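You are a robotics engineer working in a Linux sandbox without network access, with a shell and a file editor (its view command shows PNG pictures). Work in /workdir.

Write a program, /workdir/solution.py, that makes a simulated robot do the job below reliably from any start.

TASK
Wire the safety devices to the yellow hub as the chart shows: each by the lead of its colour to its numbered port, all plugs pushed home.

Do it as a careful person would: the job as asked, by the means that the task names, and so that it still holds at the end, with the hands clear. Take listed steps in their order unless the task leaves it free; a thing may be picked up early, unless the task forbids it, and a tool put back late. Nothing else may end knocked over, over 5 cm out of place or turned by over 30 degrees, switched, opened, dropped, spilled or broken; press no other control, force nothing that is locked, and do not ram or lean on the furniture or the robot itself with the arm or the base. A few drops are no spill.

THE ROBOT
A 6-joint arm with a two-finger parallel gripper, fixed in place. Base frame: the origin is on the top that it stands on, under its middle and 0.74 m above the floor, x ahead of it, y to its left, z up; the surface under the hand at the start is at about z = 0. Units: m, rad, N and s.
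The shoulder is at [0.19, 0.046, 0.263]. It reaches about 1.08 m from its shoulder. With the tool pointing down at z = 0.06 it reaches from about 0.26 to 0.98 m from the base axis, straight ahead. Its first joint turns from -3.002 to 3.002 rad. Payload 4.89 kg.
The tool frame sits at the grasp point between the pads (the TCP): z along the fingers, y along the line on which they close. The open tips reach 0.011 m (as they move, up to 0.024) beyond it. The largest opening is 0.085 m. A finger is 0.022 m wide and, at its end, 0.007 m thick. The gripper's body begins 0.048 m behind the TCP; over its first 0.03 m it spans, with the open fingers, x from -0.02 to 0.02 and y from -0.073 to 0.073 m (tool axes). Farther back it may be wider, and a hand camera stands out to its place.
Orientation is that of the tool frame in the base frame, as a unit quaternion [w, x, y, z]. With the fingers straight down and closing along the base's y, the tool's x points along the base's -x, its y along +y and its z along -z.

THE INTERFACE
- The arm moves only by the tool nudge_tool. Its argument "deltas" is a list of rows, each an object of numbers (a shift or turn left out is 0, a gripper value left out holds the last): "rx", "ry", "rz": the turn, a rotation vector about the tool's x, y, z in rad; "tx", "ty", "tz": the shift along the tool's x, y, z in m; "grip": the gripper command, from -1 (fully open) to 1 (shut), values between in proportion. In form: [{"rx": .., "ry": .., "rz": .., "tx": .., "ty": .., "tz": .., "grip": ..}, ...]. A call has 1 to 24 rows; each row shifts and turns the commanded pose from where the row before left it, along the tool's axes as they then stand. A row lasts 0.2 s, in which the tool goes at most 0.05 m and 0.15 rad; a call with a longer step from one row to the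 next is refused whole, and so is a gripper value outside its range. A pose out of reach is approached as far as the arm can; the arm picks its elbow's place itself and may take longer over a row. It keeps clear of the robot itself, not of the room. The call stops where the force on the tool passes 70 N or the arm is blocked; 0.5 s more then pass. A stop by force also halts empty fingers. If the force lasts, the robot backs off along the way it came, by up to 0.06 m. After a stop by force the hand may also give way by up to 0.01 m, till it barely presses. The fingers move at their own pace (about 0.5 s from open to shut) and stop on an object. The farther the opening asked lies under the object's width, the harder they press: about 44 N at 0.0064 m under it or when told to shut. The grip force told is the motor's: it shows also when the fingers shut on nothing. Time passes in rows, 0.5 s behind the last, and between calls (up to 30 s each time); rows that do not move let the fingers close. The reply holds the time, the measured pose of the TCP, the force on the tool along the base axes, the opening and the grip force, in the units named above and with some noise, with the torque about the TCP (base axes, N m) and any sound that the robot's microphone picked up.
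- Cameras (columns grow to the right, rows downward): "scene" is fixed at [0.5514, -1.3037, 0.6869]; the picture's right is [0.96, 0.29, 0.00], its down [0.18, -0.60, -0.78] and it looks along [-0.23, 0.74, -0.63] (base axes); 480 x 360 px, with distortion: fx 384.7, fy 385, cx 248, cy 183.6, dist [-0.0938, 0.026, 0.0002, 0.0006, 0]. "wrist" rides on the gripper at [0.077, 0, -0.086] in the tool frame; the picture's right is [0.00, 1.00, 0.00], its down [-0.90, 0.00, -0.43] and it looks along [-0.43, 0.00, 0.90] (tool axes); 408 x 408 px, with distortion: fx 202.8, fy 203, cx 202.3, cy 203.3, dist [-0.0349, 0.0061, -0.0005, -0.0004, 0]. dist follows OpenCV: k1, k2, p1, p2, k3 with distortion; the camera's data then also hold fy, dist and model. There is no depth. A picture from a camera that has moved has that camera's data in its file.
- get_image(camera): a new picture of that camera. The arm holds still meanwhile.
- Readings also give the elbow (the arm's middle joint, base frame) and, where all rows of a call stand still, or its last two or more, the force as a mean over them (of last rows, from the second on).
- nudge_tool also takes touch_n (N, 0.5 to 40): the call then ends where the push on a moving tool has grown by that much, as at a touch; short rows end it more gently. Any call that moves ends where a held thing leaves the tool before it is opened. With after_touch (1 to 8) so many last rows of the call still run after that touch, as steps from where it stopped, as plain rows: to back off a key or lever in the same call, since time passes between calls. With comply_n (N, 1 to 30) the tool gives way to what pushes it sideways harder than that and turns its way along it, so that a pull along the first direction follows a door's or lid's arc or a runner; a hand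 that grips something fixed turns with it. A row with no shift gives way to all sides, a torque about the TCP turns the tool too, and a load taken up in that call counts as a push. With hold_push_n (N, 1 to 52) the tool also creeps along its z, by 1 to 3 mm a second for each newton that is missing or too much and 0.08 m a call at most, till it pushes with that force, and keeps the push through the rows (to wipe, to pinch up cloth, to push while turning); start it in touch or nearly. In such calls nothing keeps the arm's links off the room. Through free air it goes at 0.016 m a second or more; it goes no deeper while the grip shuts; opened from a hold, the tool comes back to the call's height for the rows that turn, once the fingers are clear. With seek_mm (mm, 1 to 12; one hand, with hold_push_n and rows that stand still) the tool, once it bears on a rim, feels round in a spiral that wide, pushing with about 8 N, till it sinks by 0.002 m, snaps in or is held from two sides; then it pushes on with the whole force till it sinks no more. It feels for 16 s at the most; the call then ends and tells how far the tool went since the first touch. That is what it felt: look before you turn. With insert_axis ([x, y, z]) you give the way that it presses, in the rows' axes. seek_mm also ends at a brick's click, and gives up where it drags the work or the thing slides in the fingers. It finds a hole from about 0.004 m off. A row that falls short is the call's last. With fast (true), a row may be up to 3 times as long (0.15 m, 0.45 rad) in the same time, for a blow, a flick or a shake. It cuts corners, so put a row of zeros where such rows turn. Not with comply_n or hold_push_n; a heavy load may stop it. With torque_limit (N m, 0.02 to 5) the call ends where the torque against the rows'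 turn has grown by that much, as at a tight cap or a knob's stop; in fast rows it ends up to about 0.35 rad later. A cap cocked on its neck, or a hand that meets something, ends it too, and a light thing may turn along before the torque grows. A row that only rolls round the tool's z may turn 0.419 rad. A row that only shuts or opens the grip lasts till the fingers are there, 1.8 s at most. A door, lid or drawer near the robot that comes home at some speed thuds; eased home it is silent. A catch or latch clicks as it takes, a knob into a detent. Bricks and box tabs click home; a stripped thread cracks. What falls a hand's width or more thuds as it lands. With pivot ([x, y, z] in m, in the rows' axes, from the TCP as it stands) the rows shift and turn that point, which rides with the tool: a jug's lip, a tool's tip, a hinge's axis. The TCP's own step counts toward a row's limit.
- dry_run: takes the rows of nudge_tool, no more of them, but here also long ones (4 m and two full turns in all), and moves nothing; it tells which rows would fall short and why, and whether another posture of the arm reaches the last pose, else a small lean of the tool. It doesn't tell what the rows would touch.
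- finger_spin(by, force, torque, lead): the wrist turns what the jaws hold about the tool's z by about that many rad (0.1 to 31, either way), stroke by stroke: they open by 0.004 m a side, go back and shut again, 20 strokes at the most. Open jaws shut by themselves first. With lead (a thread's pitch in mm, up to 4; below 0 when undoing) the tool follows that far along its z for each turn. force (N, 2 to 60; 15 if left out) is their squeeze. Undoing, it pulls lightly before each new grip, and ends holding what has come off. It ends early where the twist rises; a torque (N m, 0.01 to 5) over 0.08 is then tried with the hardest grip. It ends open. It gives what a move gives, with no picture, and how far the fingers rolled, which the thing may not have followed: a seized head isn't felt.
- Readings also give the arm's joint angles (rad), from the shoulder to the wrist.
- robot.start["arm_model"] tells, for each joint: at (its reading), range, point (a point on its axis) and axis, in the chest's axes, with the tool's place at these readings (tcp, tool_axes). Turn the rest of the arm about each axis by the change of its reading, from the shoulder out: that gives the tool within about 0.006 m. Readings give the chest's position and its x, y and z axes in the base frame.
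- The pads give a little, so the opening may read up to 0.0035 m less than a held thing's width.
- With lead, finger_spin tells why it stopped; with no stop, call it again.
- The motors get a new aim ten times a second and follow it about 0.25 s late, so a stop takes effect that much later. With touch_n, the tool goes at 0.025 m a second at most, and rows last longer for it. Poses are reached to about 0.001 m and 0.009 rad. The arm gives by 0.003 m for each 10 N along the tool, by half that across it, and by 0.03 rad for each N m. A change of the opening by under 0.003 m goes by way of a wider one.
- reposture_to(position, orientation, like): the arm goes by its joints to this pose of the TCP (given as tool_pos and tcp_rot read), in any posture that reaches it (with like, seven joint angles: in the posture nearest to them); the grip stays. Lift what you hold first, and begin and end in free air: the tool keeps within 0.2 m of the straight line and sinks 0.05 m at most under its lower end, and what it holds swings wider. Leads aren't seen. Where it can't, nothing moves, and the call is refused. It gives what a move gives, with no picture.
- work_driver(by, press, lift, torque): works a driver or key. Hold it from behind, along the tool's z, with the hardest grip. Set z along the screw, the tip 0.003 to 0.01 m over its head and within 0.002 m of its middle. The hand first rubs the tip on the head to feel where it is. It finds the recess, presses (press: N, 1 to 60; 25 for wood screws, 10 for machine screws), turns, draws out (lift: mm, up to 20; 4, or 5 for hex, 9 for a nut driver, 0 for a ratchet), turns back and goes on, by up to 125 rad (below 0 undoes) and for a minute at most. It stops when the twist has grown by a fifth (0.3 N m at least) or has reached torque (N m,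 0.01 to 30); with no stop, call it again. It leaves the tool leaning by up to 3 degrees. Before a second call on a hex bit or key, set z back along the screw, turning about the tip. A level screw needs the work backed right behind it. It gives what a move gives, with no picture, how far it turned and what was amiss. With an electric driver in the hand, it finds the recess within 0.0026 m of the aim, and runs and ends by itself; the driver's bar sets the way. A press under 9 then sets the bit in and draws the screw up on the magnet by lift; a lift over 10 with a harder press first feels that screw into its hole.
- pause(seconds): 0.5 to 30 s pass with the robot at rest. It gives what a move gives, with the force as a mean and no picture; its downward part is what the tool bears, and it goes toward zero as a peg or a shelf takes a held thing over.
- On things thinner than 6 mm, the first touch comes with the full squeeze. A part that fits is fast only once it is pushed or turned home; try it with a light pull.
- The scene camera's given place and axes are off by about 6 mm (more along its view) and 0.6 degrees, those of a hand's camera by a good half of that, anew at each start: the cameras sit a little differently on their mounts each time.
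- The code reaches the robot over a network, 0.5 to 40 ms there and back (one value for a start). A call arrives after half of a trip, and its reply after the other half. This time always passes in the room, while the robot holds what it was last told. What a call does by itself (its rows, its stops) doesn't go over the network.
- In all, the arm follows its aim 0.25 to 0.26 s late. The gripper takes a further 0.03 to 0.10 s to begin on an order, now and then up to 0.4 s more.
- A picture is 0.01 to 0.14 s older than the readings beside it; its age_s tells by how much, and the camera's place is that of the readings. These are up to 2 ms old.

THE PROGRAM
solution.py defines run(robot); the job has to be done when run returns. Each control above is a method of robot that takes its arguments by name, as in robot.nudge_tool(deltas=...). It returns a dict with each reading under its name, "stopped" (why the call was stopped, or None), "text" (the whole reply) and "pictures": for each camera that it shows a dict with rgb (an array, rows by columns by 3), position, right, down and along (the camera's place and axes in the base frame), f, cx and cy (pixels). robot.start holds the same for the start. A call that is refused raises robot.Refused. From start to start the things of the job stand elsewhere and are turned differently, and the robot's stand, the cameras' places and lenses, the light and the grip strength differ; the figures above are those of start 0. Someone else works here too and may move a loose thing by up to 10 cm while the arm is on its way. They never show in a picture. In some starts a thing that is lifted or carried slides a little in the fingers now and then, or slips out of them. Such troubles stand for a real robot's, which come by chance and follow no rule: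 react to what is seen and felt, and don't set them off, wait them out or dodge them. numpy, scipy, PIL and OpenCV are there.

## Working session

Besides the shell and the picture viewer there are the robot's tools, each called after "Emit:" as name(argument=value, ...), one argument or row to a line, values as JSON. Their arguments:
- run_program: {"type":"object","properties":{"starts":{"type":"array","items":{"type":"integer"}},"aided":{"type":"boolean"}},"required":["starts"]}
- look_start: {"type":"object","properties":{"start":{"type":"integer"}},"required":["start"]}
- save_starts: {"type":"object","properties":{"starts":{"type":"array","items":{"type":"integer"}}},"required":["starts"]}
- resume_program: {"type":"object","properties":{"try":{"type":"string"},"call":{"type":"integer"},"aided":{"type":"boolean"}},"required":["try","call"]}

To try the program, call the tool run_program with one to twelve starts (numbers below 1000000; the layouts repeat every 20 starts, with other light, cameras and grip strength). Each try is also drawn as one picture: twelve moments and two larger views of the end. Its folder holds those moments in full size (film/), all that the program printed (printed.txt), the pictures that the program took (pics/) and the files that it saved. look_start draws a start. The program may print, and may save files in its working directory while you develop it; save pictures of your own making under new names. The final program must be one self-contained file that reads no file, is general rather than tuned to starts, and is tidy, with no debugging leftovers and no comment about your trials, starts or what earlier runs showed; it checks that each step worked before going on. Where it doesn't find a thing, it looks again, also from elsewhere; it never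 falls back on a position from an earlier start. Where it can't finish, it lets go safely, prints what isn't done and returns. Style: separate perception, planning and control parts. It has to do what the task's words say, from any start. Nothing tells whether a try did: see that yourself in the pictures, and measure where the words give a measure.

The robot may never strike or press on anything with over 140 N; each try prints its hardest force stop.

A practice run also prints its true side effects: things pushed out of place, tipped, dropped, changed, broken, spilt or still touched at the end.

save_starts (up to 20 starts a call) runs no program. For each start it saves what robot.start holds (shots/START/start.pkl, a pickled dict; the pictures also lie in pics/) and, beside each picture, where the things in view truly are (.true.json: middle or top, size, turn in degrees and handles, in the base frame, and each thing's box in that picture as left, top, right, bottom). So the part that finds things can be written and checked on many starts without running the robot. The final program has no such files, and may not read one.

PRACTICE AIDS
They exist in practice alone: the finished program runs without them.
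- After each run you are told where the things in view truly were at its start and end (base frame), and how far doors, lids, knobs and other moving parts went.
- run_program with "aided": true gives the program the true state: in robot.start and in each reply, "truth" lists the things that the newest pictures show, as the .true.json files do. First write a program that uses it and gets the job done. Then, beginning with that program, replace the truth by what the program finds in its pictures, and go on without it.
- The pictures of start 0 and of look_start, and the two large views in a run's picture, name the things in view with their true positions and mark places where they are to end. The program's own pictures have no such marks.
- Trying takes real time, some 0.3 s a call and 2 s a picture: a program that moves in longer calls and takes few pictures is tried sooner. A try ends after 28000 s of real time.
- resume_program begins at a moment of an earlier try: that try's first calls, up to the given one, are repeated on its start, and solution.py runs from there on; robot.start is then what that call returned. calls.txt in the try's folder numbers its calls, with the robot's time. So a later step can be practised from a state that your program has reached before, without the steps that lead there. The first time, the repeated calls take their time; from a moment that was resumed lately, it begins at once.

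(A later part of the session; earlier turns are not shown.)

```bash
cd /workdir && cat src/a_geometry.py src/b_perception.py
```

```text
"""Wire the safety devices to the yellow hub as the chart shows.

A lead lies flat, so its plugs can only be picked up crosswise, and a hand holding a plug
crosswise fits in front of the hub but not over the devices. The first plug therefore goes into
the lead's own hub port, where the hand takes a new grip from above and moves it to the device;
the second plug then goes into the port.

Parts: geometry, perception, planning, control, the job. Units: m, rad, N.
"""
import heapq
import itertools
import re
from collections import Counter, namedtuple
from functools import cached_property

import cv2
import numpy as np
from scipy.optimize import least_squares, linear_sum_assignment
from scipy.spatial.transform import Rotation

# ======================================================================================
# Geometry
# ======================================================================================

UP = np.array([0.0, 0.0, 1.0])
rad = np.radians

# Board frame: origin on the bench under the middle of the port row, x (u) towards the bench's
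# front edge, y (v) along the row towards port 6.
SOCKET_Z = 0.041
PORTS = np.array([[0.0, -0.1 + 0.04 * i, SOCKET_Z] for i in range(6)])
SOCKETS = np.array([[-0.112, -0.1675 + 0.067 * i, SOCKET_Z] for i in range(6)])
BENCH_EDGE = 0.175

# Plug, measured back from its tip.
PIN_LENGTH = 0.012
PLUG_LENGTH = 0.055
PLUG_RADIUS = 0.007
GRIP_POINT = 0.032
LEAD_REACH = 0.36

FINGER_END = 0.0235
CAMERA_MOUNT = np.array([0.077, 0.0, -0.086])


class Pose(namedtuple("Pose", "p R")):
    """A frame: its origin and its axes (as columns) in the base frame."""

    def to_base(self, local):
        return np.asarray(local) @ self.R.T + self.p

    def to_local(self, points):
        return (np.asarray(points) - self.p) @ self.R

    def shifted(self, shift):
        return Pose(self.p + shift, self.R)

    def backed(self, distance):
        return Pose(self.p - distance * self.R[:, 2], self.R)

    @property
    def yaw(self):
        return np.arctan2(self.R[1, 0], self.R[0, 0])


def unit(v):
    v = np.asarray(v, float)
    return v / np.linalg.norm(v, axis=-1, keepdims=True)


def cross(a, b):
    return np.array([a[1] * b[2] - a[2] * b[1], a[2] * b[0] - a[0] * b[2], a[0] * b[1] - a[1] * b[0]])


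def turn(vector):
    return Rotation.from_rotvec(vector).as_matrix()


def turn_between(a, b):
    """The rotation vector, in a's axes, that takes the axes a to the axes b."""
    return Rotation.from_matrix(a.T @ b).as_rotvec()


def angle_between(a, b):
    return np.arccos(np.clip(np.dot(a, b), -1, 1))


def heading(yaw):
    return np.array([np.cos(yaw), np.sin(yaw), 0.0])


def level_frame(x, y, yaw, z=0.0):
    return Pose(np.array([x, y, z]), turn(yaw * UP))


def tool_axes(yaw, pitch):
    """The camera's side faces `yaw`; `pitch` swings the fingers from straight down that way."""
    z = heading(yaw) * np.sin(pitch) - UP * np.cos(pitch)
    x = heading(yaw) * np.cos(pitch) + UP * np.sin(pitch)
    return np.column_stack([x, cross(z, x), z])


def grid(*axes):
    """All combinations of the axes' values, one to a row."""
    return np.stack(np.meshgrid(*axes, indexing="ij"), -1).reshape(-1, len(axes))


# The arm's links, and the joint ranges that are used (the shoulder never leans far back).
SHOULDER = np.array([0.06, 0.0, 0.263])
UPPER_ARM, FOREARM, WRIST_SIDE, WRIST_LINK, WRIST_TO_TCP = 0.425, 0.392, 0.134, 0.1, 0.242
JOINT_LOW = np.array([-2.9, -0.45, 0.25, -1.05, 0.25, -2.98])
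JOINT_HIGH = np.array([2.9, 1.85, 2.75, 4.65, 2.9, 2.98])

Posture = namedtuple("Posture", "joints side elbow wrist_root wrist")


def wrist_layout(p, z):
    """First joint angle, the arm plane's normal and the wrist link's direction for a tool axis."""
    offset = p - WRIST_TO_TCP * z - SHOULDER
    radius = max(np.hypot(offset[0], offset[1]), WRIST_SIDE)
    swing = np.arctan2(offset[1], offset[0]) - np.arcsin(WRIST_SIDE / radius)
    side = heading(swing + np.pi / 2)
    return swing, side, unit(cross(z, side))


def posture_for(pose):
    """The elbow-up posture that gives this tool pose, or None where there is none in range."""
    x, y, z = pose.R.T
    wrist = pose.p - WRIST_TO_TCP * z
    if np.hypot(*(wrist - SHOULDER)[:2]) < WRIST_SIDE + 0.05:
        return None
    swing, side, link = wrist_layout(pose.p, z)
    ahead, root = heading(swing), wrist - WRIST_LINK * link
    out, high = (root - SHOULDER) @ ahead, root[2] - SHOULDER[2]
    cosine = (out ** 2 + high ** 2 - UPPER_ARM ** 2 - FOREARM ** 2) / (2 * UPPER_ARM * FOREARM)
    if abs(cosine) > 1:
        return None
    bend = np.arccos(cosine)
    lean = np.arctan2(out, high) - np.arctan2(FOREARM * np.sin(bend), UPPER_ARM + FOREARM * cosine)
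    joints = np.array([swing, lean, bend, lean + bend + np.arctan2(link[2], link @ ahead),
                       angle_between(z, side), np.arctan2(link @ y, -link @ x)])
    if (joints < JOINT_LOW).any() or (joints > JOINT_HIGH).any():
        return None
    elbow = SHOULDER + UPPER_ARM * (ahead * np.sin(lean) + UP * np.cos(lean))
    return Posture(joints, side, elbow, root, wrist)


def last_joint(pose):
    link = wrist_layout(pose.p, pose.R[:, 2])[2]
    return np.arctan2(link @ pose.R[:, 1], -link @ pose.R[:, 0])


def poses_between(a, b, step, turn_step):
    """Poses after a and up to b: the TCP goes straight and the last joint turns evenly."""
    za, zb = a.R[:, 2], b.R[:, 2]
    roll_a, roll_b = last_joint(a), last_joint(b)

    def at(t):
        p, z = a.p + t * (b.p - a.p), unit(za + t * (zb - za))
        roll = roll_a + t * (roll_b - roll_a)
        link = wrist_layout(p, z)[2]
        x = -np.cos(roll) * link - np.sin(roll) * cross(z, link)
        return Pose(p, np.column_stack([x, cross(z, x), z]))

    count = max(1, int(np.ceil(np.linalg.norm(b.p - a.p) / step)))
    while True:
        poses = [a] + [at(i / count) for i in range(1, count)] + [b]
        widest = max(np.arccos(np.clip((np.sum(s.R * t.R) - 1) / 2, -1, 1))
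                     for s, t in zip(poses, poses[1:]))
        if widest <= turn_step or count > 200:
            return poses[1:]
        count = max(count + 1, int(count * min(widest / turn_step, 4)))


# ======================================================================================
# Perception
# ======================================================================================

# Hue (degrees), its tolerance and the least saturation of each colour.
TINTS = {"red": (1, 13, 0.45), "orange": (24, 11, 0.5), "yellow": (47, 12, 0.5),
         "green": (122, 40, 0.3), "blue": (216, 24, 0.3), "purple": (280, 32, 0.25)}


def ramp(x, low, high):
    return np.clip((x - float(low)) / float(high - low), 0, 1)


def sample(image, pixels):
    """Bilinear values of an image at an array of pixels; zero outside of it."""
    flat = np.asarray(pixels, np.float32).reshape(-1, 2)
    padded = np.zeros((-(-len(flat) // 1024) * 1024, 2), np.float32)
    padded[:len(flat)] = flat
    values = cv2.remap(image, padded.reshape(-1, 1024, 2), None, cv2.INTER_LINEAR)
    return values.reshape(len(padded), -1)[:len(flat)].reshape(pixels.shape[:-1] + image.shape[2:])


class View:
    """A picture with its camera."""

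    def __init__(self, picture):
        self.rgb = np.asarray(picture["rgb"], np.float32) / 255
        left, _, right = np.linalg.svd(np.column_stack(
            [picture["right"], picture["down"], picture["along"]]))
        self.eye = Pose(np.array(picture["position"], float), left @ right)
        self.focal = np.array([picture["f"], picture.get("fy", picture["f"])])
        self.centre = np.array([picture["cx"], picture["cy"]])
        self.distortion = np.array(picture.get("dist", np.zeros(5)), float)
        self.hsv = cv2.cvtColor(self.rgb, cv2.COLOR_RGB2HSV)
        self.tints = {}

    def project(self, points, eye=None):
        local = (eye or self.eye).to_local(points)
        depth = np.maximum(local[..., 2], 1e-3)
        x, y = np.clip(local[..., 0] / depth, -1.6, 1.6), np.clip(local[..., 1] / depth, -1.6, 1.6)
        k1, k2, p1, p2, k3 = self.distortion
        r2 = x * x + y * y
        gain = 1 + r2 * (k1 + r2 * (k2 + r2 * k3))
        bent = np.stack([x * gain + 2 * p1 * x * y + p2 * (r2 + 2 * x * x),
                         y * gain + 2 * p2 * x * y + p1 * (r2 + 2 * y * y)], -1)
        return bent * self.focal + self.centre

    def at_height(self, pixel, z):
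        """Where the ray through a pixel meets the height (or a column of heights) z."""
        matrix = np.array([[self.focal[0], 0, self.centre[0]], [0, self.focal[1], self.centre[1]], [0, 0, 1]])
        ray = self.eye.R @ np.r_[cv2.undistortPoints(np.array([[pixel]], float), matrix, self.distortion).ravel(), 1]
        return self.eye.p + ray * (z - self.eye.p[2]) / min(ray[2], -1e-3)

    def is_open(self, pixels):
        """Whether pixels of a hand camera lie in the picture and clear of the hand."""
        right, down = np.moveaxis((pixels - self.centre) / self.focal, -1, 0)
        inside = ((pixels > 2) & (pixels < np.array(self.rgb.shape[1::-1]) - 3)).all(-1)
        return inside & (down < 0.07 + np.maximum(0, 0.55 * (np.abs(right) - 0.22)))

    @cached_property
    def leads(self):
        """Two layers: the colour of any coloured lead, and white."""
        return np.dstack([np.max([self.tint(colour) for colour in COLOURS[:-1]], 0), self.tint("white")])

    def tint(self, colour):
        """How much each pixel is of this colour, from 0 to 1."""
        if colour not in self.tints:
            self.tints[colour] = self.measure_tint(colour)
        return self.tints[colour]

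    def measure_tint(self, colour):
        hue, saturation, value = np.moveaxis(self.hsv, -1, 0)
        if colour == "white":
            dim = np.percentile(value[:len(value) // 2], 20)
            return ramp(saturation, 0.38, 0.26) * ramp(value, min(1.25 * dim, 0.45), min(1.6 * dim, 0.6))
        middle, tolerance, least = TINTS[colour]
        off = np.abs((hue - middle + 180) % 360 - 180)
        return (ramp(off, 1.25 * tolerance, 0.75 * tolerance)
                * ramp(saturation, least - 0.1, least + 0.1) * ramp(value, 0.05, 0.12))


def placed(frames, points):
    """Points given in a level frame, for many frames (x, y, yaw) at once."""
    c, s = np.cos(frames[:, 2:3]), np.sin(frames[:, 2:3])
    x = frames[:, 0:1] + c * points[:, 0] - s * points[:, 1]
    y = frames[:, 1:2] + s * points[:, 0] + c * points[:, 1]
    return np.stack([x, y, np.broadcast_to(points[:, 2], x.shape)], -1)


def climb(score, start, spread, rounds=8, count=200):
    """Cross-entropy search near `start` for the best of a vectorised score."""
    random = np.random.default_rng(0)
    best, best_score = np.asarray(start, float), -np.inf
    root = np.diag(spread)
    for _ in range(rounds):
        trials = best + random.standard_normal((count, len(best))) @ root.T
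        trials[0] = best
        scores = score(trials)
        top = np.argsort(-scores)[:count // 8]
        offsets = trials[top] - best
        root = np.linalg.cholesky(0.75 * offsets.T @ offsets / len(top) + 0.15 * root @ root.T)
        best, best_score = trials[top[0]], scores[top[0]]
    return best, best_score


# ---- The board -----------------------------------------------------------------------

HUB_TOP = grid([-0.008, 0.009, 0.026], np.linspace(-0.115, 0.115, 8), [SOCKET_Z])
HUB_SURROUND = np.vstack([grid([-0.06, 0.085], np.linspace(-0.11, 0.11, 5), [0.01]),
                          grid([-0.01, 0.03], [-0.175, 0.175], [0.01])])
DEVICE_MARKS = {"red": [[-0.155, -0.17, 0.062], [-0.155, -0.034, 0.055]],
                "green": [[-0.155, -0.102, 0.052]], "orange": [[-0.155, 0.17, 0.065]]}


def find_board(view):
    """Rough board frame from the yellow hub and the devices' colours, or None."""
    yellow = view.tint("yellow")
    marks = {colour: cv2.GaussianBlur(cv2.dilate(view.tint(colour), np.ones((3, 3))), (0, 0), 1.5)
             for colour in DEVICE_MARKS}

    def mean(image, frames, points):
        return sample(image, view.project(placed(frames, np.array(points)))).mean(1)

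    def score(frames):
        total = mean(yellow, frames, HUB_TOP) - mean(yellow, frames, HUB_SURROUND)
        return total + sum(mean(marks[c], frames, DEVICE_MARKS[c]) for c in marks) / 3

    spots = grid(np.arange(-0.9, 1.0, 0.012), np.arange(-0.9, 0.9, 0.012), [SOCKET_Z])
    spots = spots[np.linalg.norm(spots - SHOULDER, axis=1) < 0.95]
    spots = spots[sample(yellow, view.project(spots)) > 0.5]
    if not len(spots):
        return None
    frames = np.vstack([np.c_[spots[:, :2], np.full(len(spots), yaw)]
                        for yaw in rad(np.arange(-180, 180, 7.5))])
    scores = np.concatenate([score(part) for part in np.array_split(frames, 48)])
    best, quality = climb(score, frames[np.argmax(scores)], [0.006, 0.006, 0.04])
    return level_frame(*best) if quality > 1.15 else None


def flattened(view, frame, xs, ys, z=0.0):
    """The picture laid out on a plane of the frame: rows along xs, columns along ys."""
    points = frame.to_base(grid(xs, ys, [z])).reshape(len(xs), len(ys), 3)
    return sample(view.rgb, view.project(points))


def socket_map(view, board, us, vs):
    """How much each spot of the sockets' plane looks like a socket: an even disc in an even ring."""
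    flat = flattened(view, board, us, vs, SOCKET_Z)
    radius = np.linalg.norm(grid(np.arange(-8, 9), np.arange(-8, 9)), axis=1).reshape(17, 17)
    means, spread = [], 0
    for weights in (ramp(radius, 5, 4), ramp(radius, 5, 6) * ramp(radius, 8.5, 7.5)):
        kernel = (weights / weights.sum()).astype(np.float32)
        means.append(cv2.filter2D(flat, -1, kernel))
        spread += np.sqrt(np.abs(cv2.filter2D(flat ** 2, -1, kernel) - means[-1] ** 2).sum(2))
    contrast = np.linalg.norm(means[0] - means[1], axis=2)
    return contrast / (spread + 0.3 * contrast + 0.1)


def snap_to_sockets(view, board):
    """The board frame near a rough one that puts the twelve sockets on what looks like them."""
    us, vs = np.arange(-0.17, 0.06, 0.001), np.arange(-0.23, 0.23, 0.001)
    likeness = cv2.GaussianBlur(socket_map(view, board, us, vs) ** 2, (0, 0), 1.5)
    shifts = grid(np.arange(-0.024, 0.024, 0.002), np.arange(-0.024, 0.024, 0.002), rad(np.arange(-8, 8.1, 0.5)))
    spots = placed(shifts, np.vstack([PORTS, SOCKETS]))
    u, v, yaw = shifts[np.argmax(sample(likeness, (spots[..., 1::-1] - [vs[0], us[0]]) * 1000).sum(1))]
    return level_frame(*board.to_base([u, v, 0])[:2], board.yaw + yaw)


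def sight_socket(view, board, socket, reach):
    """The pixel of a socket within `reach` of where it is expected, or None."""
    steps = np.arange(-reach - 0.009, reach + 0.0091, 0.001)
    likeness = socket_map(view, board, socket[0] + steps, socket[1] + steps)[8:-8, 8:-8]
    i, j = np.unravel_index(np.argmax(likeness), likeness.shape)
    if likeness[i, j] < 0.6 or min(i, j) == 0 or max(i, j) == len(likeness) - 1:
        return None
    weights = np.maximum(likeness - 0.6 * likeness[i, j], 0).ravel()
< truncated lines 351-427 >
...p.array_split(frames, 10))))
    fits = [climb(scorer(0.8), frames[i], [0.005, 0.005, 0.03]) for i in np.argsort(-scores)[:4]]
    best, quality = max(fits, key=lambda fit: fit[1])
    return chart_frame(*best) if quality > 2.0 else None


def lettering(text, width, height):
    """A blurred picture of the text that fills the given size, with a margin."""
    image = np.zeros((120, 80 * len(text) + 60), np.uint8)
    cv2.putText(image, text, (20, 95), cv2.FONT_HERSHEY_SIMPLEX, 3, 255, 12)
    x, y, w, h = cv2.boundingRect(image)
    ink = cv2.resize(image[y:y + h, x:x + w], (width, height), interpolation=cv2.INTER_AREA)
    return cv2.GaussianBlur(np.pad(ink, 3).astype(np.float32), (0, 0), 1.3)


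def read_column(view, chart, column, half_width, texts, sizes):
    """Which text stands in which row, and by how much that beats the next best reading."""
    xs = column + np.arange(-half_width, half_width, 0.001)
    fits = np.zeros((len(CHART_ROWS), len(texts)))
    for i, row in enumerate(CHART_ROWS):
        cell = flattened(view, chart, xs, row - np.arange(-0.018, 0.018, 0.001))[..., 0].T
        ink = cv2.GaussianBlur(-cell, (0, 0), 0.8)
        for j, text in enumerate(texts):
            fits[i, j] = max(cv2.matchTemplate(ink, lettering(text, *size), cv2.TM_CCOEFF_NORMED).max()
                             for size in sizes(text))
    orders = np.array(list(itertools.permutations(range(len(texts)))))
    totals = fits[np.arange(len(texts)), orders].sum(1)
    first, second = np.argsort(-totals)[:2]
    return orders[first], totals[first] - totals[second]


def read_chart(view, chart):
    """The leads that the chart lists, and how sure the reading is."""
    devices, device_margin = read_column(
        view, chart, NAME_COLUMN, 0.062, DEVICES,
        lambda text: [(int(len(text) * pitch), 17) for pitch in np.arange(13.5, 18.6, 0.5) if len(text) * pitch < 116])
    ports, port_margin = read_column(
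        view, chart, PORT_COLUMN, 0.02, "123456", lambda text: [(w, h) for w in (14, 16) for h in (22, 24)])
    stripes = grid(CHART_ROWS - STRIPE_DROP, np.linspace(-0.07, 0.12, 20), [0])[:, [1, 0, 2]]
    pixels = view.project(chart.to_base(stripes)).reshape(6, -1, 2)
    shares = [sample(view.tint(colour), pixels).mean(1) for colour in COLOURS[:-1]]
    _, colours = linear_sum_assignment(np.column_stack(shares + [1 - sum(shares)]), maximize=True)
    leads = [Lead(COLOURS[c], int(d), int(p)) for c, d, p in zip(colours, devices, ports)]
    return leads, min(device_margin, port_margin)


# ---- Plugs ---------------------------------------------------------------------------


class Plug(namedtuple("Plug", "middle axis quality")):
    """A plug: the point where it is gripped, the direction of its tip, and how well it was seen."""

    @property
    def tip(self):
        return self.middle + GRIP_POINT * self.axis

    @property
    def numbers(self):
        return np.r_[self.middle, np.arctan2(self.axis[1], self.axis[0]), -np.arcsin(self.axis[2])]


def plug_axes(numbers):
    yaw, slope = numbers[..., 3], numbers[..., 4]
    return np.stack([np.cos(yaw) * np.cos(slope), np.sin(yaw) * np.cos(slope), -np.sin(slope)], -1)


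def plug_probes():
    """Points on and around a plug as a camera sees it. A row holds the distance from the tip, the
    offset across, the offset towards the camera, and the offset to the rim that makes the outline;
    for edges, then the direction (along, across) out of the part."""
    def skin(stations, radius, angles=(0,)):
        return [[s, radius * np.sin(a), radius * np.cos(a), 0, 0, 0] for s in stations for a in angles]

    def sides(stations, radius, which=(-1, 1)):
        return [[s, side * radius, 0, 0, 0, side] for s in stations for side in which]

    def arc(station, radius, angles, way, outline=0):
        return [[station, radius * np.sin(a), (1 - abs(outline)) * radius * np.cos(a),
                 outline * radius * np.cos(a), way, 0] for a in angles]

    groups = {
        "body": skin((25, 29, 33, 37, 41), 7, (-0.65, 0, 0.65)),
        "tail": skin((48, 52), 4) + skin((58, 62), 2.5),
        "ring": skin((15, 19), 7, (-0.6, 0, 0.6)),
        "pin": skin((3, 7), 4.2, (-0.6, 0.6)),
        "flank": [row[:5] + [0] for row in sides((27, 33, 39), 10.5) + sides((52, 57), 7.5)],
        "ring edge": sides((14.5, 19.5), 7),
        "seam": arc(22, 7, (-0.7, -0.25, 0.25, 0.7), -1),
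        "pin edge": sides((2.5, 6), 4.25) + arc(0, 4.25, (-0.4, 0.4), -1, 1),
        "pin root": arc(12, 7, (-0.3, 0.3), 1),
    }
    for name, side in (("left", -1), ("right", 1)):
        groups[name + " edge"] = sides((24, 28.5, 33, 37.5, 42), 7, [side])
        groups[name + " tail"] = (sides((50,), 4.1, [side]) + sides((53.5,), 3.65, [side])
                                  + arc(44, 7, [1.05 * side], 1, -1))
    table = np.vstack(list(groups.values())) * [0.001, 0.001, 0.001, 0.001, 1, 1]
    return table, np.repeat(list(groups), [len(rows) for rows in groups.values()])


PROBES, PROBE_GROUPS = plug_probes()


class PlugSight:
    """Scores plug poses of one colour against one view."""

    def __init__(self, view, colour):
        self.view, self.colour = view, colour
        self.tint = view.tint(colour)
        shade = np.log(view.rgb + 0.1)
        self.layers = np.dstack([shade, self.tint])
        self.blurred = cv2.GaussianBlur(self.layers, (0, 0), 1.0)

    def pixels(self, numbers, slack):
        """The probes' pixels: edges just inside, and once more just outside."""
        axis, sight = plug_axes(numbers), numbers[:, :3] - self.view.eye.p
        across = unit(np.cross(axis, sight) + 1e-9)
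        towards = np.cross(axis, across)
        facing = np.sum(unit(sight) * axis, 1, keepdims=True)
        frame = np.stack([-axis, across, towards, towards * np.sign(facing)], 1)
        points = (numbers[:, :3] + GRIP_POINT * axis)[:, None] + PROBES[:, :4] @ frame
        step = slack * np.linalg.norm(sight, axis=1)[:, None, None] / self.view.focal[0]
        stretch = 1 / np.sqrt(np.maximum(1 - facing ** 2, 0.15))
        outward = step * (PROBES[:, 4:] @ np.stack([-axis * stretch, across], 1))
        edge = PROBES[:, 4:].any(1)
        return self.view.project(points - outward), self.view.project((points + outward)[:, edge]), edge

    def score(self, numbers, rough=False, with_pin=True):
        inner, outer, edge = self.pixels(numbers, 2.2 if rough else 1.1)
        layers = self.blurred if rough else self.layers
        inside, outside = sample(layers, inner), sample(layers, outer)
        tint, light = inside[..., 3], inside[..., :3].mean(2)
        change = inside[:, edge] - outside
        contrast = np.linalg.norm(change[..., :3], axis=2)
        contrast = contrast / (contrast + 0.35)
        darker = -change[..., :3].mean(2)
        darker = darker / (np.abs(darker) + 0.25)

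        def mean(values, group):
            groups = PROBE_GROUPS if values.shape[1] == len(PROBES) else PROBE_GROUPS[edge]
            return values[:, groups == group].mean(1)

        skin = light[:, PROBE_GROUPS == "body"].reshape(-1, 5, 3)
        cues = [(2.0, mean(tint, "body")), (0.6, mean(tint, "tail")),
                (0.8, ramp(np.abs(np.diff(skin, axis=1)).mean((1, 2)), 0.25, 0.02))]
        if with_pin:
            cues += [(0.8, ramp(mean(light, "ring") - mean(light, "pin"), 0, 0.6) * (1 - mean(tint, "pin"))),
                     (0.6, mean(darker, "pin edge")), (0.5, mean(darker, "pin root"))]
        cues += [(weight, mean(contrast, group)) for weight, group in (
            (0.8, "left edge"), (0.8, "right edge"), (0.45, "left tail"), (0.45, "right tail"),
            (0.4, "ring edge"), (0.7, "seam"))]
        if self.colour == "white":
            cues += [(0.8 * with_pin, ramp(mean(light, "body") - mean(light, "pin"), 0.3, 1.0)),
                     (0.5, np.abs(mean(darker, "left edge"))), (0.5, np.abs(mean(darker, "right edge"))),
                     (0.7, ramp(np.abs(mean(light, "body") - mean(light, "tail")), 0.5, 0.1))]
        else:
            cues += [(1.2, 1 - mean(tint, "flank")), (0.6, 1 - mean(tint, "ring")),
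                     (0.7, mean(change[..., 3], "seam"))]
        weights, values = map(np.array, zip(*cues))
        return np.exp(weights @ np.log(np.maximum(values, 0) + 0.06) / weights.sum())

    def sees(self, point):
        return self.view.is_open(self.view.project(point))

    def seeds(self, width, allowed):
        """Pixels that may be a plug's body or pin, each with its distance from the tip."""
        def blob(image, size):
            return cv2.GaussianBlur(image, (0, 0), 0.3 * size) - cv2.GaussianBlur(image, (0, 0), size)

        light = self.layers[..., :3].mean(2)
        near_tint = ramp(cv2.GaussianBlur(self.tint, (0, 0), 1.5 * width), 0, 0.1)
        maps = [(GRIP_POINT, blob(self.tint, width) * (self.tint > 0.5), 0.15),
                (0.006, blob(-light, 0.6 * width) * near_tint, 0.15)]
        if self.colour == "white":
            maps.append((GRIP_POINT, blob(light, width) * self.tint, 0.05))
        for station, image, least in maps:
            peaks = (image == cv2.dilate(image, np.ones((7, 7)))) & (image > least)
            pixels = np.argwhere(peaks)[:, ::-1].astype(float)
            pixels = pixels[self.view.is_open(pixels)] if len(pixels) else pixels
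            pixels = [pixel for pixel in pixels if allowed(pixel)]
            for pixel in sorted(pixels, key=lambda p: -image[int(p[1]), int(p[0])])[:25]:
                yield pixel, station


def ground_under(board, points):
    """Height of the bench, or of the part of the board, under each point."""
    u, v, _ = np.moveaxis(board.to_local(points), -1, 0)
    plate = (u > -0.177) & (u < 0.045) & (np.abs(v) < 0.2)
    hub = (u > -0.015) & (u < 0.033) & (np.abs(v) < 0.122)
    devices = (u > -0.175) & (u < -0.083) & (np.abs(v) < 0.192)
    controls = (u > -0.175) & (u < -0.133) & (np.abs(v) < 0.192)
    return board.p[2] + np.select([controls, hub | devices, plate], [0.075, SOCKET_Z, 0.008], 0)


def joint_score(sights, board, numbers, rough=False):
    """Mean score over the views, less a penalty for sinking into what the plug lies on."""
    axis = plug_axes(numbers)
    spine = numbers[:, None, :3] + np.array([0.03, 0.018, 0, -0.011])[:, None] * axis[:, None]
    radii = np.array([0.004, 0.007, 0.007, 0.007]) * np.cos(numbers[:, 4:5])
    sunk = np.clip(ground_under(board, spine) + radii - spine[..., 2] - 0.001, 0, 0.008).max(1)
    return np.mean([sight.score(numbers, rough) for sight in sights], 0) - 30 * sunk


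def refine_plug(sights, board, numbers):
    """The best fit near a guess. A plug that may as well lie flat is taken to lie flat."""
    sights = [sight for sight in sights if sight.sees(numbers[:3])]
    if not sights:
        return Plug(numbers[:3], plug_axes(numbers), 0.0)

    def score(trials):
        return joint_score(sights, board, trials)

    steps = np.array([0.002, 0.002, 0.003, 0.1, 0.12])
    numbers, _ = climb(lambda trials: joint_score(sights, board, trials, True), numbers, steps, 4, 120)
    numbers, quality = climb(score, numbers, 0.5 * steps, 8, 120)
    lying = ground_under(board, numbers[:3]) + PLUG_RADIUS
    if abs(numbers[2] - lying) < 0.008 and abs(numbers[4]) < 0.25:
        start = sights[-1].view.at_height(sights[-1].view.project(numbers[:3]), lying)
        flat, flat_quality = climb(score, np.r_[start, numbers[3], 0], [1e-3, 1e-3, 1e-7, 0.04, 1e-7], 6, 80)
        if flat_quality > quality - 0.012:
            numbers, quality = flat, flat_quality
    return Plug(numbers[:3], plug_axes(numbers), quality * (1 if len(sights) > 1 else 0.9))


def find_plugs(views, board, chart, colour, least=0.6):
    """The plugs of this colour that lie in view, best seen first."""
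    sights = [PlugSight(view, colour) for view in views]
    shapes = grid([0.006, 0.013, 0.022, 0.032, 0.044, 0.056], rad(np.arange(0, 360, 15)), [0.0, 0.45, 0.9])
    shapes = shapes[shapes[:, 0] + 0.02 > 0.03 * np.sin(shapes[:, 2])]
    guesses = []
    for sight in sights[:2]:
        view = sight.view

        def on_bench(pixel):
            spot = view.at_height(pixel, board.p[2] + 0.02)
            (u, v, _), (x, _, before) = board.to_local(spot), chart.to_local(spot)
            behind_chart = abs(x) < CHART_WIDTH / 2 and before < 0
            return -0.45 < u < BENCH_EDGE + 0.03 and abs(v) < 0.63 and not behind_chart

        width = 2 * PLUG_RADIUS * view.focal[0] / (1.1 * (view.eye.p[2] - board.p[2]))
        for pixel, station in sight.seeds(width, on_bench):
            numbers = np.c_[view.at_height(pixel, board.p[2] + shapes[:, :1]), shapes[:, 1:]]
            numbers[:, :3] -= (GRIP_POINT - station) * plug_axes(numbers)
            seeing = [other for other in sights if other is sight or other.sees(numbers[0, :3])]
            scores = joint_score(seeing, board, numbers, True)
            guesses += [(scores[i], numbers[i]) for i in np.argsort(-scores)[:2]]
    tried, plugs = [], []
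    for score, numbers in sorted(guesses, key=lambda guess: -guess[0]):
        tip = numbers[:3] + GRIP_POINT * plug_axes(numbers)
        if score < 0.6 * least or len(tried) >= 8:
            break
        if all(np.linalg.norm(tip - other) > 0.008 for other in tried):
            tried.append(tip)
            plugs.append(refine_plug(sights, board, numbers))
    found = []
    for plug in sorted(plugs, key=lambda plug: -plug.quality):
        if plug.quality > least and all(np.linalg.norm(plug.middle - other.middle) > 0.012
                                        and all(np.linalg.norm(np.subtract(*view.project([other.middle, plug.middle]))) > 5 for view in views)
                                        for other in found):
            found.append(plug)
    return found


def fit_seated(views, socket, colour):
    """How well the views show a plug upright in the socket, and how far it stands above home."""
    heights = np.arange(-0.002, 0.0125, 0.0005)
    offsets = grid(heights, (-0.001, 0, 0.001), (-0.001, 0, 0.001))[:, ::-1]
    numbers = np.c_[socket + (GRIP_POINT - PIN_LENGTH) * UP + offsets, np.tile([0, np.pi / 2], (len(offsets), 1))]
    scores = np.array([PlugSight(view, colour).score(numbers, with_pin=False).reshape(len(heights), -1).max(1)
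                       for view in views])
    clearest = scores[np.argsort(-scores.max(1))[:2]].mean(0)
    return clearest.max(), heights[np.argmax(clearest)]


def clutter(views, board, points):
    """How far each point is taken up by a lead: all views must show one there."""
    shares = [np.full(points.shape[:-1], np.nan)]
    for view in views:
        pixels = view.project(points)
        share = sample(view.leads, pixels)
        on_bench = np.abs(board.to_local(points)[..., 1]) > 0.21
        share = np.where(on_bench, share.max(-1), share[..., 0])
        shares.append(np.where(view.is_open(pixels), share, np.nan))
    return np.nan_to_num(np.fmin.reduce(shares))
```

```bash
cd /workdir && sed -n 172,256p src/b_perception.py
```

```text
    steps = np.arange(-reach - 0.009, reach + 0.0091, 0.001)
    likeness = socket_map(view, board, socket[0] + steps, socket[1] + steps)[8:-8, 8:-8]
    i, j = np.unravel_index(np.argmax(likeness), likeness.shape)
    if likeness[i, j] < 0.6 or min(i, j) == 0 or max(i, j) == len(likeness) - 1:
        return None
    weights = np.maximum(likeness - 0.6 * likeness[i, j], 0).ravel()
    spots = grid(steps[8:-8], steps[8:-8], [0])
    weights *= np.linalg.norm(spots[:, :2] - steps[[i + 8, j + 8]], axis=1) < 0.004
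    pixel = view.project(board.to_base(socket + weights @ spots / weights.sum()))
    return pixel if view.is_open(pixel) else None


def remounted(eye, mount):
    """A hand camera's given frame, corrected for how it really sits (shift and turn)."""
    return Pose(eye.to_base(mount[:3]), eye.R @ turn(mount[3:]))


def calibrate(views, board):
    """The exact board frame and the hand camera's mount, from the sockets in several views."""
    given = [view.eye for view in views]
    sockets = np.vstack([PORTS, SOCKETS])
    doubt = np.array([0.02, 0.02, 0.1, 0.001] + [0.004] * 3 + [0.007] * 3)
    start = np.array([*board.p[:2], board.yaw] + [0.0] * 7)
    fit = start
    for reach in (0.011, 0.004):
        sightings = [(k, socket, sight_socket(view, board, socket, reach))
                     for k, view in enumerate(views) for socket in sockets]
        sightings = [s for s in sightings if s[2] is not None]

        def misfit(x):
            frame, eyes = level_frame(*x[:4]), [remounted(eye, x[4:]) for eye in given]
            errors = [views[k].project(frame.to_base(socket), eyes[k]) - pixel
                      for k, socket, pixel in sightings]
            return np.r_[np.ravel(errors), 0.3 * (x - start) / doubt]

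        for scale in (2.0, 0.5):
            fit = least_squares(misfit, fit, loss="cauchy", f_scale=scale, x_scale=doubt).x
        board = level_frame(*fit[:4])
        for view, eye in zip(views, given):
            view.eye = remounted(eye, fit[4:])
    agreeing = np.sum(np.linalg.norm(misfit(fit)[:-len(fit)].reshape(-1, 2), axis=1) < 1.2)
    return board, fit[4:], agreeing / (len(sockets) * len(views))


# ---- The chart -----------------------------------------------------------------------

# Chart frame: origin in the middle of its lower edge, x to the reader's right, y up its face.
CHART_LEAN, CHART_WIDTH, CHART_HEIGHT = 0.566, 0.435, 0.314
CHART_ROWS = 0.227 - 0.04 * np.arange(6)
NAME_COLUMN, PORT_COLUMN, STRIPE_DROP = -0.143, 0.154, 0.008
DEVICES = ("E-STOP", "ENABLE", "GATE", "BARRIER", "SCANNER", "LAMP")
COLOURS = ("red", "orange", "green", "blue", "purple", "white")

Lead = namedtuple("Lead", "colour device port")


def chart_frame(x, y, yaw, lean=CHART_LEAN, z=0.0):
    face = heading(yaw) * np.cos(lean) + UP * np.sin(lean)
    right = heading(yaw + np.pi / 2)
    return Pose(np.array([x, y, z]), np.column_stack([right, cross(face, right), face]))


def find_chart(view, board):
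    """The chart's frame from its column of yellow boxes and its stripes, or None."""
    def on_rows(xs, drops):
        points = grid(xs, np.add.outer(CHART_ROWS, drops).ravel(), [0])
        return chart_frame(0, 0, 0).to_base(points)

    boxes = on_rows(PORT_COLUMN + np.array([-0.02, 0.02]), [-0.01, 0, 0.01])
    stripes = on_rows([-0.072, -0.02, 0.04, 0.12], [-STRIPE_DROP])
    paper = np.vstack([on_rows([-0.065, 0.12], [0.003, 0.019]), on_rows([-0.092, -0.19, 0.19], [0]),
                       on_rows(PORT_COLUMN + np.array([-0.015, 0.015]), [0.02])])
    maps = [view.tint("yellow"), ramp(view.hsv[..., 1], 0.3, 0.55), ramp(view.hsv[..., 2], 0.1, 0.3)]

    def scorer(blur):
        yellow, vivid, lit = (cv2.GaussianBlur(m, (0, 0), blur) for m in maps)
        parts = ((yellow, boxes), (vivid * (1 - yellow), stripes), (lit * (1 - vivid), paper))
        return lambda frames: sum(sample(image, view.project(placed(frames, points))).mean(1)
                                  for image, points in parts)

    places = grid(np.arange(-0.42, -0.17, 0.01), np.arange(-0.2, 0.2, 0.01), rad(np.arange(-36, 37, 4)))
    frames = np.c_[board.to_base(places * [1, 1, 0])[:, :2], places[:, 2] + board.yaw]
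    scores = np.concatenate(list(map(scorer(2.0), np.array_split(frames, 10))))
    fits = [climb(scorer(0.8), frames[i], [0.005, 0.005, 0.03]) for i in np.argsort(-scores)[:4]]
    best, quality = max(fits, key=lambda fit: fit[1])
```

```bash
cd /workdir && cat src/c_planning.py src/d_control.py
```

```text
# ======================================================================================
# Planning
# ======================================================================================


def hand_spheres(opening):
    """The hand as spheres (x, y, z, radius) in the tool frame."""
    half = opening / 2
    end = FINGER_END - 0.0125 * (opening / 0.085) ** 3
    finger = [[x, half + y, end, 0] for x in (-0.011, 0.011) for y in (0, 0.007)]
    finger += [[x, half + 0.0035, end - back, 0.0035]
               for x in (-0.0075, 0, 0.0075) for back in (0.004, 0.012, 0.021, 0.031)]
    links = [[half + 0.011, end - 0.041, 0.008], [half + 0.022, end - 0.051, 0.008],
             [0.75 * half + 0.034, end - 0.07, 0.009], [0.3 * half + 0.053, -0.068, 0.01]]
    finger += [[x, y, z, r] for x in (-0.007, 0.007) for y, z, r in links]
    finger += [[x, half + 0.003, end - 0.047, 0.007] for x in (-0.013, 0.013)]
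    finger += [[0, 0.022, -0.066, 0.02], [-0.04, 0.009, -0.075, 0.015], [-0.04, 0.009, -0.092, 0.015]]
    body = [[0, 0, -0.1, 0.04], [0, 0, -0.13, 0.04], [0, 0, -0.17, 0.045], [0, 0, -0.21, 0.048],
            [0, 0, -0.25, 0.05], [0.082, 0, -0.095, 0.026], [0.055, 0, -0.11, 0.02]]
    return np.vstack([finger, np.array(finger) * [1, -1, 1, 1], body])


def plug_spheres(plug):
    return np.array([[*(plug.tip - back * plug.axis), radius]
                     for back, radius in ((0.003, 0.0045), (0.017, 0.007), (0.04, 0.007))])


def moved(spheres, pose):
    return np.c_[pose.to_base(spheres[:, :3]), spheres[:, 3]]


def arm_spheres(posture):
    """The links from the upper arm to the wrist as spheres in the base frame."""
    side, elbow, root, wrist = posture.side, posture.elbow, posture.wrist_root, posture.wrist
    links = [(SHOULDER + 0.138 * side, elbow + 0.138 * side, 7, 0.06),
             (elbow, elbow + 0.138 * side, 3, 0.065), (elbow, root - WRIST_SIDE * side, 10, 0.045),
             (root - (WRIST_SIDE + 0.01) * side, root, 4, 0.047), (root, wrist, 3, 0.047)]
    return np.vstack([np.c_[np.linspace(a, b, n), np.full(n, r)] for a, b, n, r in links])


def box(frame, low, high):
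    low, high = np.array(low, float), np.array(high, float)
    return frame.to_base((low + high) / 2), frame.R, (high - low) / 2


class Boxes:
    """A set of turned boxes to keep away from."""

    def __init__(self, boxes):
        self.middles, self.axes, self.halves = (np.array(part) for part in zip(*boxes))

    def distances(self, points):
        """The points' distances from each box; negative inside."""
        beyond = np.abs((points[None] - self.middles[:, None]) @ self.axes) - self.halves[:, None]
        return np.linalg.norm(np.maximum(beyond, 0), axis=2) + np.minimum(beyond.max(2), 0)

    def gaps(self, spheres):
        """Each sphere's distance from the nearest box."""
        return self.distances(spheres[:, :3]).min(0) - spheres[:, 3]

    def near(self, spheres, reach):
        """Those of the boxes that come within reach of the spheres, and at least the nearest."""
        gaps = (self.distances(spheres[:, :3]) - spheres[:, 3]).min(1)
        keep = gaps <= max(reach, gaps.min())
        return Boxes(zip(self.middles[keep], self.axes[keep], self.halves[keep]))


def furniture(board, chart, occupied):
    """The bench and what stands on it; `occupied` are the sockets that hold a plug."""
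    boxes = [box(board, [-2, -2, -1], [2, 2, 0]),
             box(board, [-0.18, -0.205, -0.1], [0.048, 0.205, 0.008]),
             box(board, [-0.0175, -0.1245, -0.1], [0.0355, 0.1245, SOCKET_Z]),
             box(board, [-0.004, -0.142, -0.1], [0.022, 0.142, 0.013]),
             box(board, [-0.177, -0.1935, -0.1], [-0.0805, 0.1935, SOCKET_Z]),
             box(board, [-0.177, -0.195, -0.1], [-0.131, 0.195, 0.087])]
    boxes += [box(level_frame(0, 0, 0), [-0.17, -0.215, 0.06], [0.155, 0.135, 0.105]),
              box(level_frame(0, 0, 0), [-0.1, -0.21, 0.1], [-0.035, -0.145, 1.2])]
    if chart is None:
        boxes.append(box(board, [-0.6, -0.35, -0.1], [-0.24, 0.32, 0.27]))
    else:
        boxes.append(box(chart, [-CHART_WIDTH / 2, -0.2, -0.12], [CHART_WIDTH / 2, CHART_HEIGHT, 0]))
    reach = np.array([PLUG_RADIUS, PLUG_RADIUS, 0])
    boxes += [box(board, s - reach, s + reach + (PLUG_LENGTH - PIN_LENGTH) * UP) for s in occupied]
    return Boxes(boxes)


class Planner:
    """Finds ways for the arm between the obstacles."""

    def __init__(self, board, obstacles):
        self.board, self.obstacles = board, obstacles

    def clearance(self, pose, hand):
        """Least gap to an obstacle; the arm's links are held to 0.01 m more than the hand."""
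        posture = posture_for(pose)
        if posture is None:
            return -1.0
        spheres = np.vstack([moved(hand, pose), arm_spheres(posture) + [0, 0, 0, 0.01]])
        return min(self.obstacles.gaps(spheres).min(), self.self_clearance(spheres[:len(hand)], posture))

    @staticmethod
    def self_clearance(hand, posture):
        """Gap between the hand and the arm's own stand, shoulder and upper arm."""
        column = np.hypot(*(hand[:, :2] - SHOULDER[:2]).T) - hand[:, 3] - 0.1
        column[hand[:, 2] > SHOULDER[2] + 0.15] = 1
        links = arm_spheres(posture)[:17]
        apart = np.linalg.norm(hand[:, None, :3] - links[:, :3], axis=2) - hand[:, 3:] - links[:, 3]
        return min(column.min(), apart.min())

    def is_free(self, a, b, hand, margin):
        """Whether the direct way keeps the margin, or what an end that is closer has of it."""
        poses = poses_between(a, b, 0.025, 0.14)
        gap_a, gap_b = self.clearance(a, hand), self.clearance(b, hand)
        previous = posture_for(a)
        for pose in poses:
            needed = min(margin, gap_a - 0.002 + 0.3 * np.linalg.norm(pose.p - a.p),
                         gap_b - 0.002 + 0.3 * np.linalg.norm(pose.p - b.p))
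            posture = posture_for(pose)
            if posture is None or self.clearance(pose, hand) < needed:
                return False
            if previous is not None and np.abs(posture.joints - previous.joints).max() > 0.6:
                return False
            previous = posture
        return True

    def among_loops(self, a, b):
        """How far the direct way goes sideways where the loops of plugged-in leads stand."""
        u, v, z = self.board.to_local(np.linspace(a.p, b.p, 12)).T
        return np.mean((u < 0.06) & (np.abs(v) < 0.22) & (z < 0.2)) * np.hypot(*(a.p - b.p)[:2])

    def way(self, start, goal, hand, anchor=None, margin=0.015):
        """Poses to pass from start to goal, or None. `anchor` is a socket that the held lead is in."""
        nodes = [start, goal]
        for end, height, pull in itertools.product((start, goal), (0.14, 0.22, 0.3, 0.38), (0, 0.1)):
            if height > end.p[2] + 0.02:
                inward = pull * np.sign(np.hypot(*(end.p - SHOULDER)[:2]) - 0.6)
                shift = -inward * unit((end.p - SHOULDER) * [1, 1, 0]) + (height - end.p[2]) * UP
                nodes.append(end.shifted(shift))
        for v, height, yaw in itertools.product((-0.15, 0.15), (0.22, 0.34), (np.pi, np.pi / 2, -np.pi / 2)):
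            nodes.append(Pose(self.board.to_base([0.08, v, height]), tool_axes(self.board.yaw + yaw, 0.1)))
        nodes = nodes[:2] + [n for n in nodes[2:] if self.clearance(n, hand) > margin
                             and (anchor is None or np.linalg.norm(n.p - anchor) < LEAD_REACH)]

        def effort(a, b):
            turning = angle_between(a.R[:, 2], b.R[:, 2]) + abs(last_joint(a) - last_joint(b))
            return 0.03 + np.hypot(np.linalg.norm(a.p - b.p), 0.2 * turning)

        queue, done = [(0.0, 0.0, [0])], set()
        while queue:
            _, cost, route = heapq.heappop(queue)
            last = route[-1]
            if last in done or (last and not self.is_free(nodes[route[-2]], nodes[last], hand, margin)):
                continue
            if last == 1:
                return [nodes[i] for i in route[1:]]
            done.add(last)
            for i in set(range(len(nodes))) - done:
                total = cost + effort(nodes[last], nodes[i]) + 2 * self.among_loops(nodes[last], nodes[i])
                heapq.heappush(queue, (total + (i != 1) * effort(nodes[i], goal), total, route + [i]))
        return None


def looking_at(target, distance, yaw, pitch):
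    """The tool pose that shows the target in the free part of the hand camera's picture."""
    axes = tool_axes(yaw, pitch)
    return Pose(target - axes @ (distance * unit([-0.17, 0, 1]) + CAMERA_MOUNT), axes)


# ---- Grasps --------------------------------------------------------------------------

Grasp = namedtuple("Grasp", "plug pose opening margin cost")
HOVER = 0.075
PAD_HALF = 0.011
TIP_SPHERES = hand_spheres(0)[:, 2] > FINGER_END - 0.015
# Openings, each with an offset of the plug from the middle between the fingers.
FINGER_GAPS = [(opening, side * offset) for opening, offsets in
               ((0.029, (0, 0.0035)), (0.023, (0, 0.0035)), (0.019, (0, 0.002)))
               for offset in offsets for side in ((-1, 1) if offset else (1,))]


def grasp_axes(axis, slant, roll):
    """Tool axes with the camera on the cable's side; `slant` is the fingers' angle to the plug."""
    below = turn(roll * axis) @ unit(axis * axis[2] - UP + [1e-6, 0, 0])
    z, x = axis * np.cos(slant) + below * np.sin(slant), below * np.cos(slant) - axis * np.sin(slant)
    return np.column_stack([x, cross(z, x), z])


class GraspSearch:
    """Searches the ways to grip a loose plug. Grasps for the port can go on to the hub; the others,
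    which may also be on the cable behind the plug, only serve to shift it."""

    def __init__(self, planner, views, failures, for_port):
        self.planner, self.views, self.failures, self.for_port = planner, views, failures, for_port

    def orientations(self, plug):
        """Tool axes with their costs, cheapest first."""
        slants = (85, 75, 65, 55, 45, 30, 15) + (() if self.for_port else (95, 105, 115, 125, 135))
        rolls = [side * roll for roll in (7, 14, 20, 28, 40, 60, 90, 120, 150) for side in (-1, 1)] + [0, 180]
        options = []
        for slant, roll, flip in itertools.product(slants, rolls, (1,) if self.for_port else (1, -1)):
            axes = grasp_axes(plug.axis, rad(slant), rad(roll)) * [flip, flip, 1]
            tilt = angle_between(axes[:, 2], -UP)
            if tilt < rad(65):
                options.append((abs(slant - 85) / 120 + 0.5 * tilt + 0.8 * abs(axes[2, 1]) + 0.2 * (flip < 0), axes))
        return sorted(options, key=lambda option: option[0])

    def placements(self, plug, axes):
        """All ways to put the fingers around the plug with these tool axes, cheapest first."""
        along = plug.axis @ axes
        stations = (0.032, 0.027, 0.037, 0.042) if self.for_port else (0.032, 0.02, 0.042, 0.07)
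        station, shift, overlap, which = grid(
            stations, (0, 0.004, 0.007), (0.011, 0.008, 0.006, 0.005, 0.004, 0.003, 0.002),
            range(len(FINGER_GAPS))).T
        which = which.astype(int)
        opening, offset = np.array(FINGER_GAPS)[which].T
        contact = np.column_stack([-np.sign(along[0] * along[2]) * shift, offset, FINGER_END - overlap])
        places = plug.tip - station[:, None] * plug.axis - contact @ axes.T
        margin = np.minimum(overlap, PAD_HALF - shift)
        past_contact = PAD_HALF * abs(along[0]) - contact[:, 0] * along[0] + overlap * along[2]
        hands = np.array([moved(hand_spheres(gap[0]), Pose(np.zeros(3), axes)) for gap in FINGER_GAPS])
        spheres = hands[which] + np.c_[places, np.zeros(len(places))][:, None]
        obstacles = self.planner.obstacles.near(spheres[0], 0.06)
        gaps = obstacles.gaps(spheres.reshape(-1, 4)).reshape(len(places), -1)
        tip_gap, body_gap = gaps[:, TIP_SPHERES].min(1), gaps[:, ~TIP_SPHERES].min(1)
        play = opening / 2 - np.abs(offset) - PLUG_RADIUS
        cost = (ramp(margin, 0.0045, 0.001) * 1.5 + ramp(margin, 0.008, 0) * 0.3 + 25 * shift
                + ramp(tip_gap, 0.002, 0) * 0.8 + ramp(tip_gap, 0.005, 0) * 0.2
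                + ramp(body_gap, 0.008, 0) * 0.6 + ramp(play, 0.0075, 0) ** 2 * 0.9
                + 25 * np.abs(station - GRIP_POINT))
        for failed in self.failures:
            apart = np.linalg.norm(places - failed.p, axis=1) / 0.01
            cost += 1.5 * np.exp(-apart ** 2 - np.sum(turn_between(failed.R, axes) ** 2) / 0.3 ** 2)
        fits = (tip_gap > 0.0002) & (body_gap > 0.001)
        if self.for_port:
            fits &= (margin > 0.0025) & (station - past_contact > PIN_LENGTH + 0.0025)
        chosen = np.flatnonzero(fits)
        cost = cost[chosen] + 6 * self.crowding(places[chosen], axes, opening[chosen], offset[chosen])
        return [Grasp(plug, Pose(places[i], axes), opening[i], margin[i], c)
                for c, i in sorted(zip(cost, chosen))[:3]]

    def crowding(self, places, axes, opening, offset):
        """The share of the room needed by the fingers that is taken up by leads."""
        if not len(places):
            return np.zeros(0)
        x, side, outward, back = grid(np.linspace(-0.012, 0.012, 5), (-1, 1), (0, 0.5, 1), (0.002, 0.014)).T
        inner = offset[:, None] + side * (PLUG_RADIUS + 0.0035)
        y = inner + outward * (side * (opening[:, None] / 2 + 0.008) - inner)
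        local = np.stack(np.broadcast_arrays(x, y, FINGER_END - back), -1)
        return clutter(self.views, self.planner.board, places[:, None] + local @ axes.T).mean(1)

    def best(self, plug):
        """The cheapest grasp of the plug, or None."""
        best, hand = None, hand_spheres(0.019)
        for cost, axes in self.orientations(plug):
            if best is not None and cost + 0.2 > best.cost:
                break
            rough = Pose(plug.middle - 0.02 * axes[:, 2], axes)
            if self.planner.clearance(rough, hand[~TIP_SPHERES]) < -0.025:
                continue
            for grasp in self.placements(plug, axes):
                fingers = hand_spheres(grasp.opening)
                if all(self.planner.clearance(grasp.pose.backed(back), fingers) > 0 for back in (0, 0.02, 0.045, HOVER)):
                    stretched = ramp(posture_for(grasp.pose).joints[2], 0.55, 0.25)
                    total = cost + grasp.cost + 0.4 * stretched + 5 * max(0, 0.85 - plug.quality)
                    if best is None or total < best.cost:
                        best = grasp._replace(cost=total)
                    break
        return best


def in_hand(plug, pose):
    """The plug in the tool frame once the fingers have closed on it and centred it."""
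    middle, axis = pose.to_local(plug.middle), plug.axis @ pose.R
    return Plug(middle * [1, 0, 1], unit(axis * [1, 0, 1]), plug.quality)


def upright_over(socket, held, yaw):
    """The tool pose that stands the held plug upright with its tip on the socket."""
    axes = tool_axes(yaw, np.arctan2(-held.axis[0], held.axis[2]))
    return Pose(socket - axes @ held.tip, axes)


def seated_plug(socket):
    return Plug(socket + (GRIP_POINT - PIN_LENGTH) * UP, -UP, 1.0)


def around_seated(socket, yaw, pitch):
    """The tool pose with the fingers around the body of a seated plug."""
    axes = tool_axes(yaw, pitch)
    depth = np.interp(pitch, rad([10, 75]), [0.012, 0.017])
    return Pose(seated_plug(socket).middle - depth * axes[:, 2], axes)


def laid_down(spot, yaw, slope, held, hand):
    """The tool pose that brings the held plug just over the bench, its tip towards `yaw`."""
    side = np.sign(held.axis[0])
    axes = tool_axes(yaw + np.pi * (side < 0), side * (np.arcsin(held.axis[2]) - slope))
    pose = Pose(spot - axes @ held.middle, axes)
    spheres = moved(np.vstack([hand, plug_spheres(held)]), pose)
    return pose.shifted((spot[2] + 0.003 - np.min(spheres[:, 2] - spheres[:, 3])) * UP)

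# ======================================================================================
# Control
# ======================================================================================


class Setback(Exception):
    """A step did not work out; the job looks again and goes on."""


class Arm:
    """Moves the tool by absolute poses and keeps the latest readings and the sounds heard."""

    def __init__(self, robot):
        self.robot = robot
        self.sounds = Counter()
        self.camera_offsets = []
        self.note(robot.start)

    def note(self, reply, commanded=None):
        """Takes in a reply. The aim that the next rows start from is only known to the robot, so
        it is estimated from what was commanded and what is measured."""
        w, x, y, z = reply["tcp_rot"]
        self.pose = Pose(np.array(reply["tool_pos"]), Rotation.from_quat([x, y, z, w]).as_matrix())
        self.opening, self.force, self.reply = reply["opening"], np.array(reply["wrist_force"]), reply
        for line in reply["text"].splitlines():
            if line.startswith("heard"):
                self.sounds.update(re.findall("[a-z]+", line))
        self.aim = self.pose
        if commanded is not None and not reply["stopped"]:
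            self.aim = Pose((self.pose.p + commanded.p) / 2,
                            commanded.R @ turn(turn_between(commanded.R, self.pose.R) / 2))
        return reply

    def nudge(self, rows, commanded=None, **options):
        try:
            reply = self.note(self.robot.nudge_tool(deltas=rows, **options), commanded)
        except self.robot.Refused as refusal:
            raise Setback(f"a move was refused: {refusal}")
        if "left the tool" in (reply["stopped"] or ""):
            raise Setback("the plug slipped out of the fingers")
        return reply

    def send(self, poses, opening=None, **options):
        """One call through the poses, which are a row apart."""
        rows, previous = [], self.aim
        for pose in poses:
            step = np.r_[previous.to_local(pose.p), turn_between(previous.R, pose.R)]
            rows.append(dict(zip(("tx", "ty", "tz", "rx", "ry", "rz"), map(float, step))))
            previous = pose
        if opening is not None:
            rows[0]["grip"] = float(np.clip(1 - 2 * opening / 0.085, -1, 1))
        return self.nudge(rows, previous, **options)

    def move(self, *goals, step=0.04, opening=None, **options):
        """Goes through the goals. Returns False where a touch ended the move."""
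        poses, previous = [], self.aim
        for goal in goals:
            poses += poses_between(previous, goal, step, min(0.13, 0.04 + 3 * step))
            previous = goal
        poses.append(previous)
        for chunk in np.array_split(np.arange(len(poses)), -(-len(poses) // 24)):
            if chunk[0]:
                self.aim = poses[chunk[0] - 1]
            reply = self.send([poses[i] for i in chunk], opening, **options)
            opening = None
            if reply["stopped"]:
                if "touch_n" in options:
                    return False
                raise Setback(f"the arm was {reply['stopped']}")
            wanted = poses[chunk[-1]]
            if (np.linalg.norm(self.pose.p - wanted.p) > 0.015
                    or np.linalg.norm(turn_between(self.pose.R, wanted.R)) > 0.08):
                self.aim = self.pose
                raise Setback("the arm fell short of its goal")
        return True

    def creep(self, goal, step=0.004):
        """A short, slow move that ends at a touch. Returns whether it got through untouched."""
        self.aim = self.pose
        return self.move(goal, step=step, touch_n=4) and np.linalg.norm(self.force) < 3.5

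    def grip(self, opening):
        self.send([self.aim], opening)

    def press_down(self, force, seek_mm=None):
        """Pushes straight down; with `seek_mm` it first feels for the socket. Tells if it snapped in."""
        snaps = self.sounds["snap"]
        options = {"seek_mm": seek_mm} if seek_mm else {}
        self.nudge([{"tx": 0.0}] * (3 if seek_mm else 8), hold_push_n=force,
                   insert_axis=(self.pose.R.T @ -UP).tolist(), **options)
        return self.sounds["snap"] > snaps

    def picture(self, camera="wrist"):
        """A new view. The hand camera's place is tied to the tool's reading, which moves go by."""
        view = View(self.robot.get_image(camera=camera)["pictures"][camera])
        if camera == "wrist":
            self.camera_offsets.append(self.pose.to_base(CAMERA_MOUNT) - view.eye.p)
            view.eye = view.eye.shifted(np.median(self.camera_offsets, 0))
        return view
```

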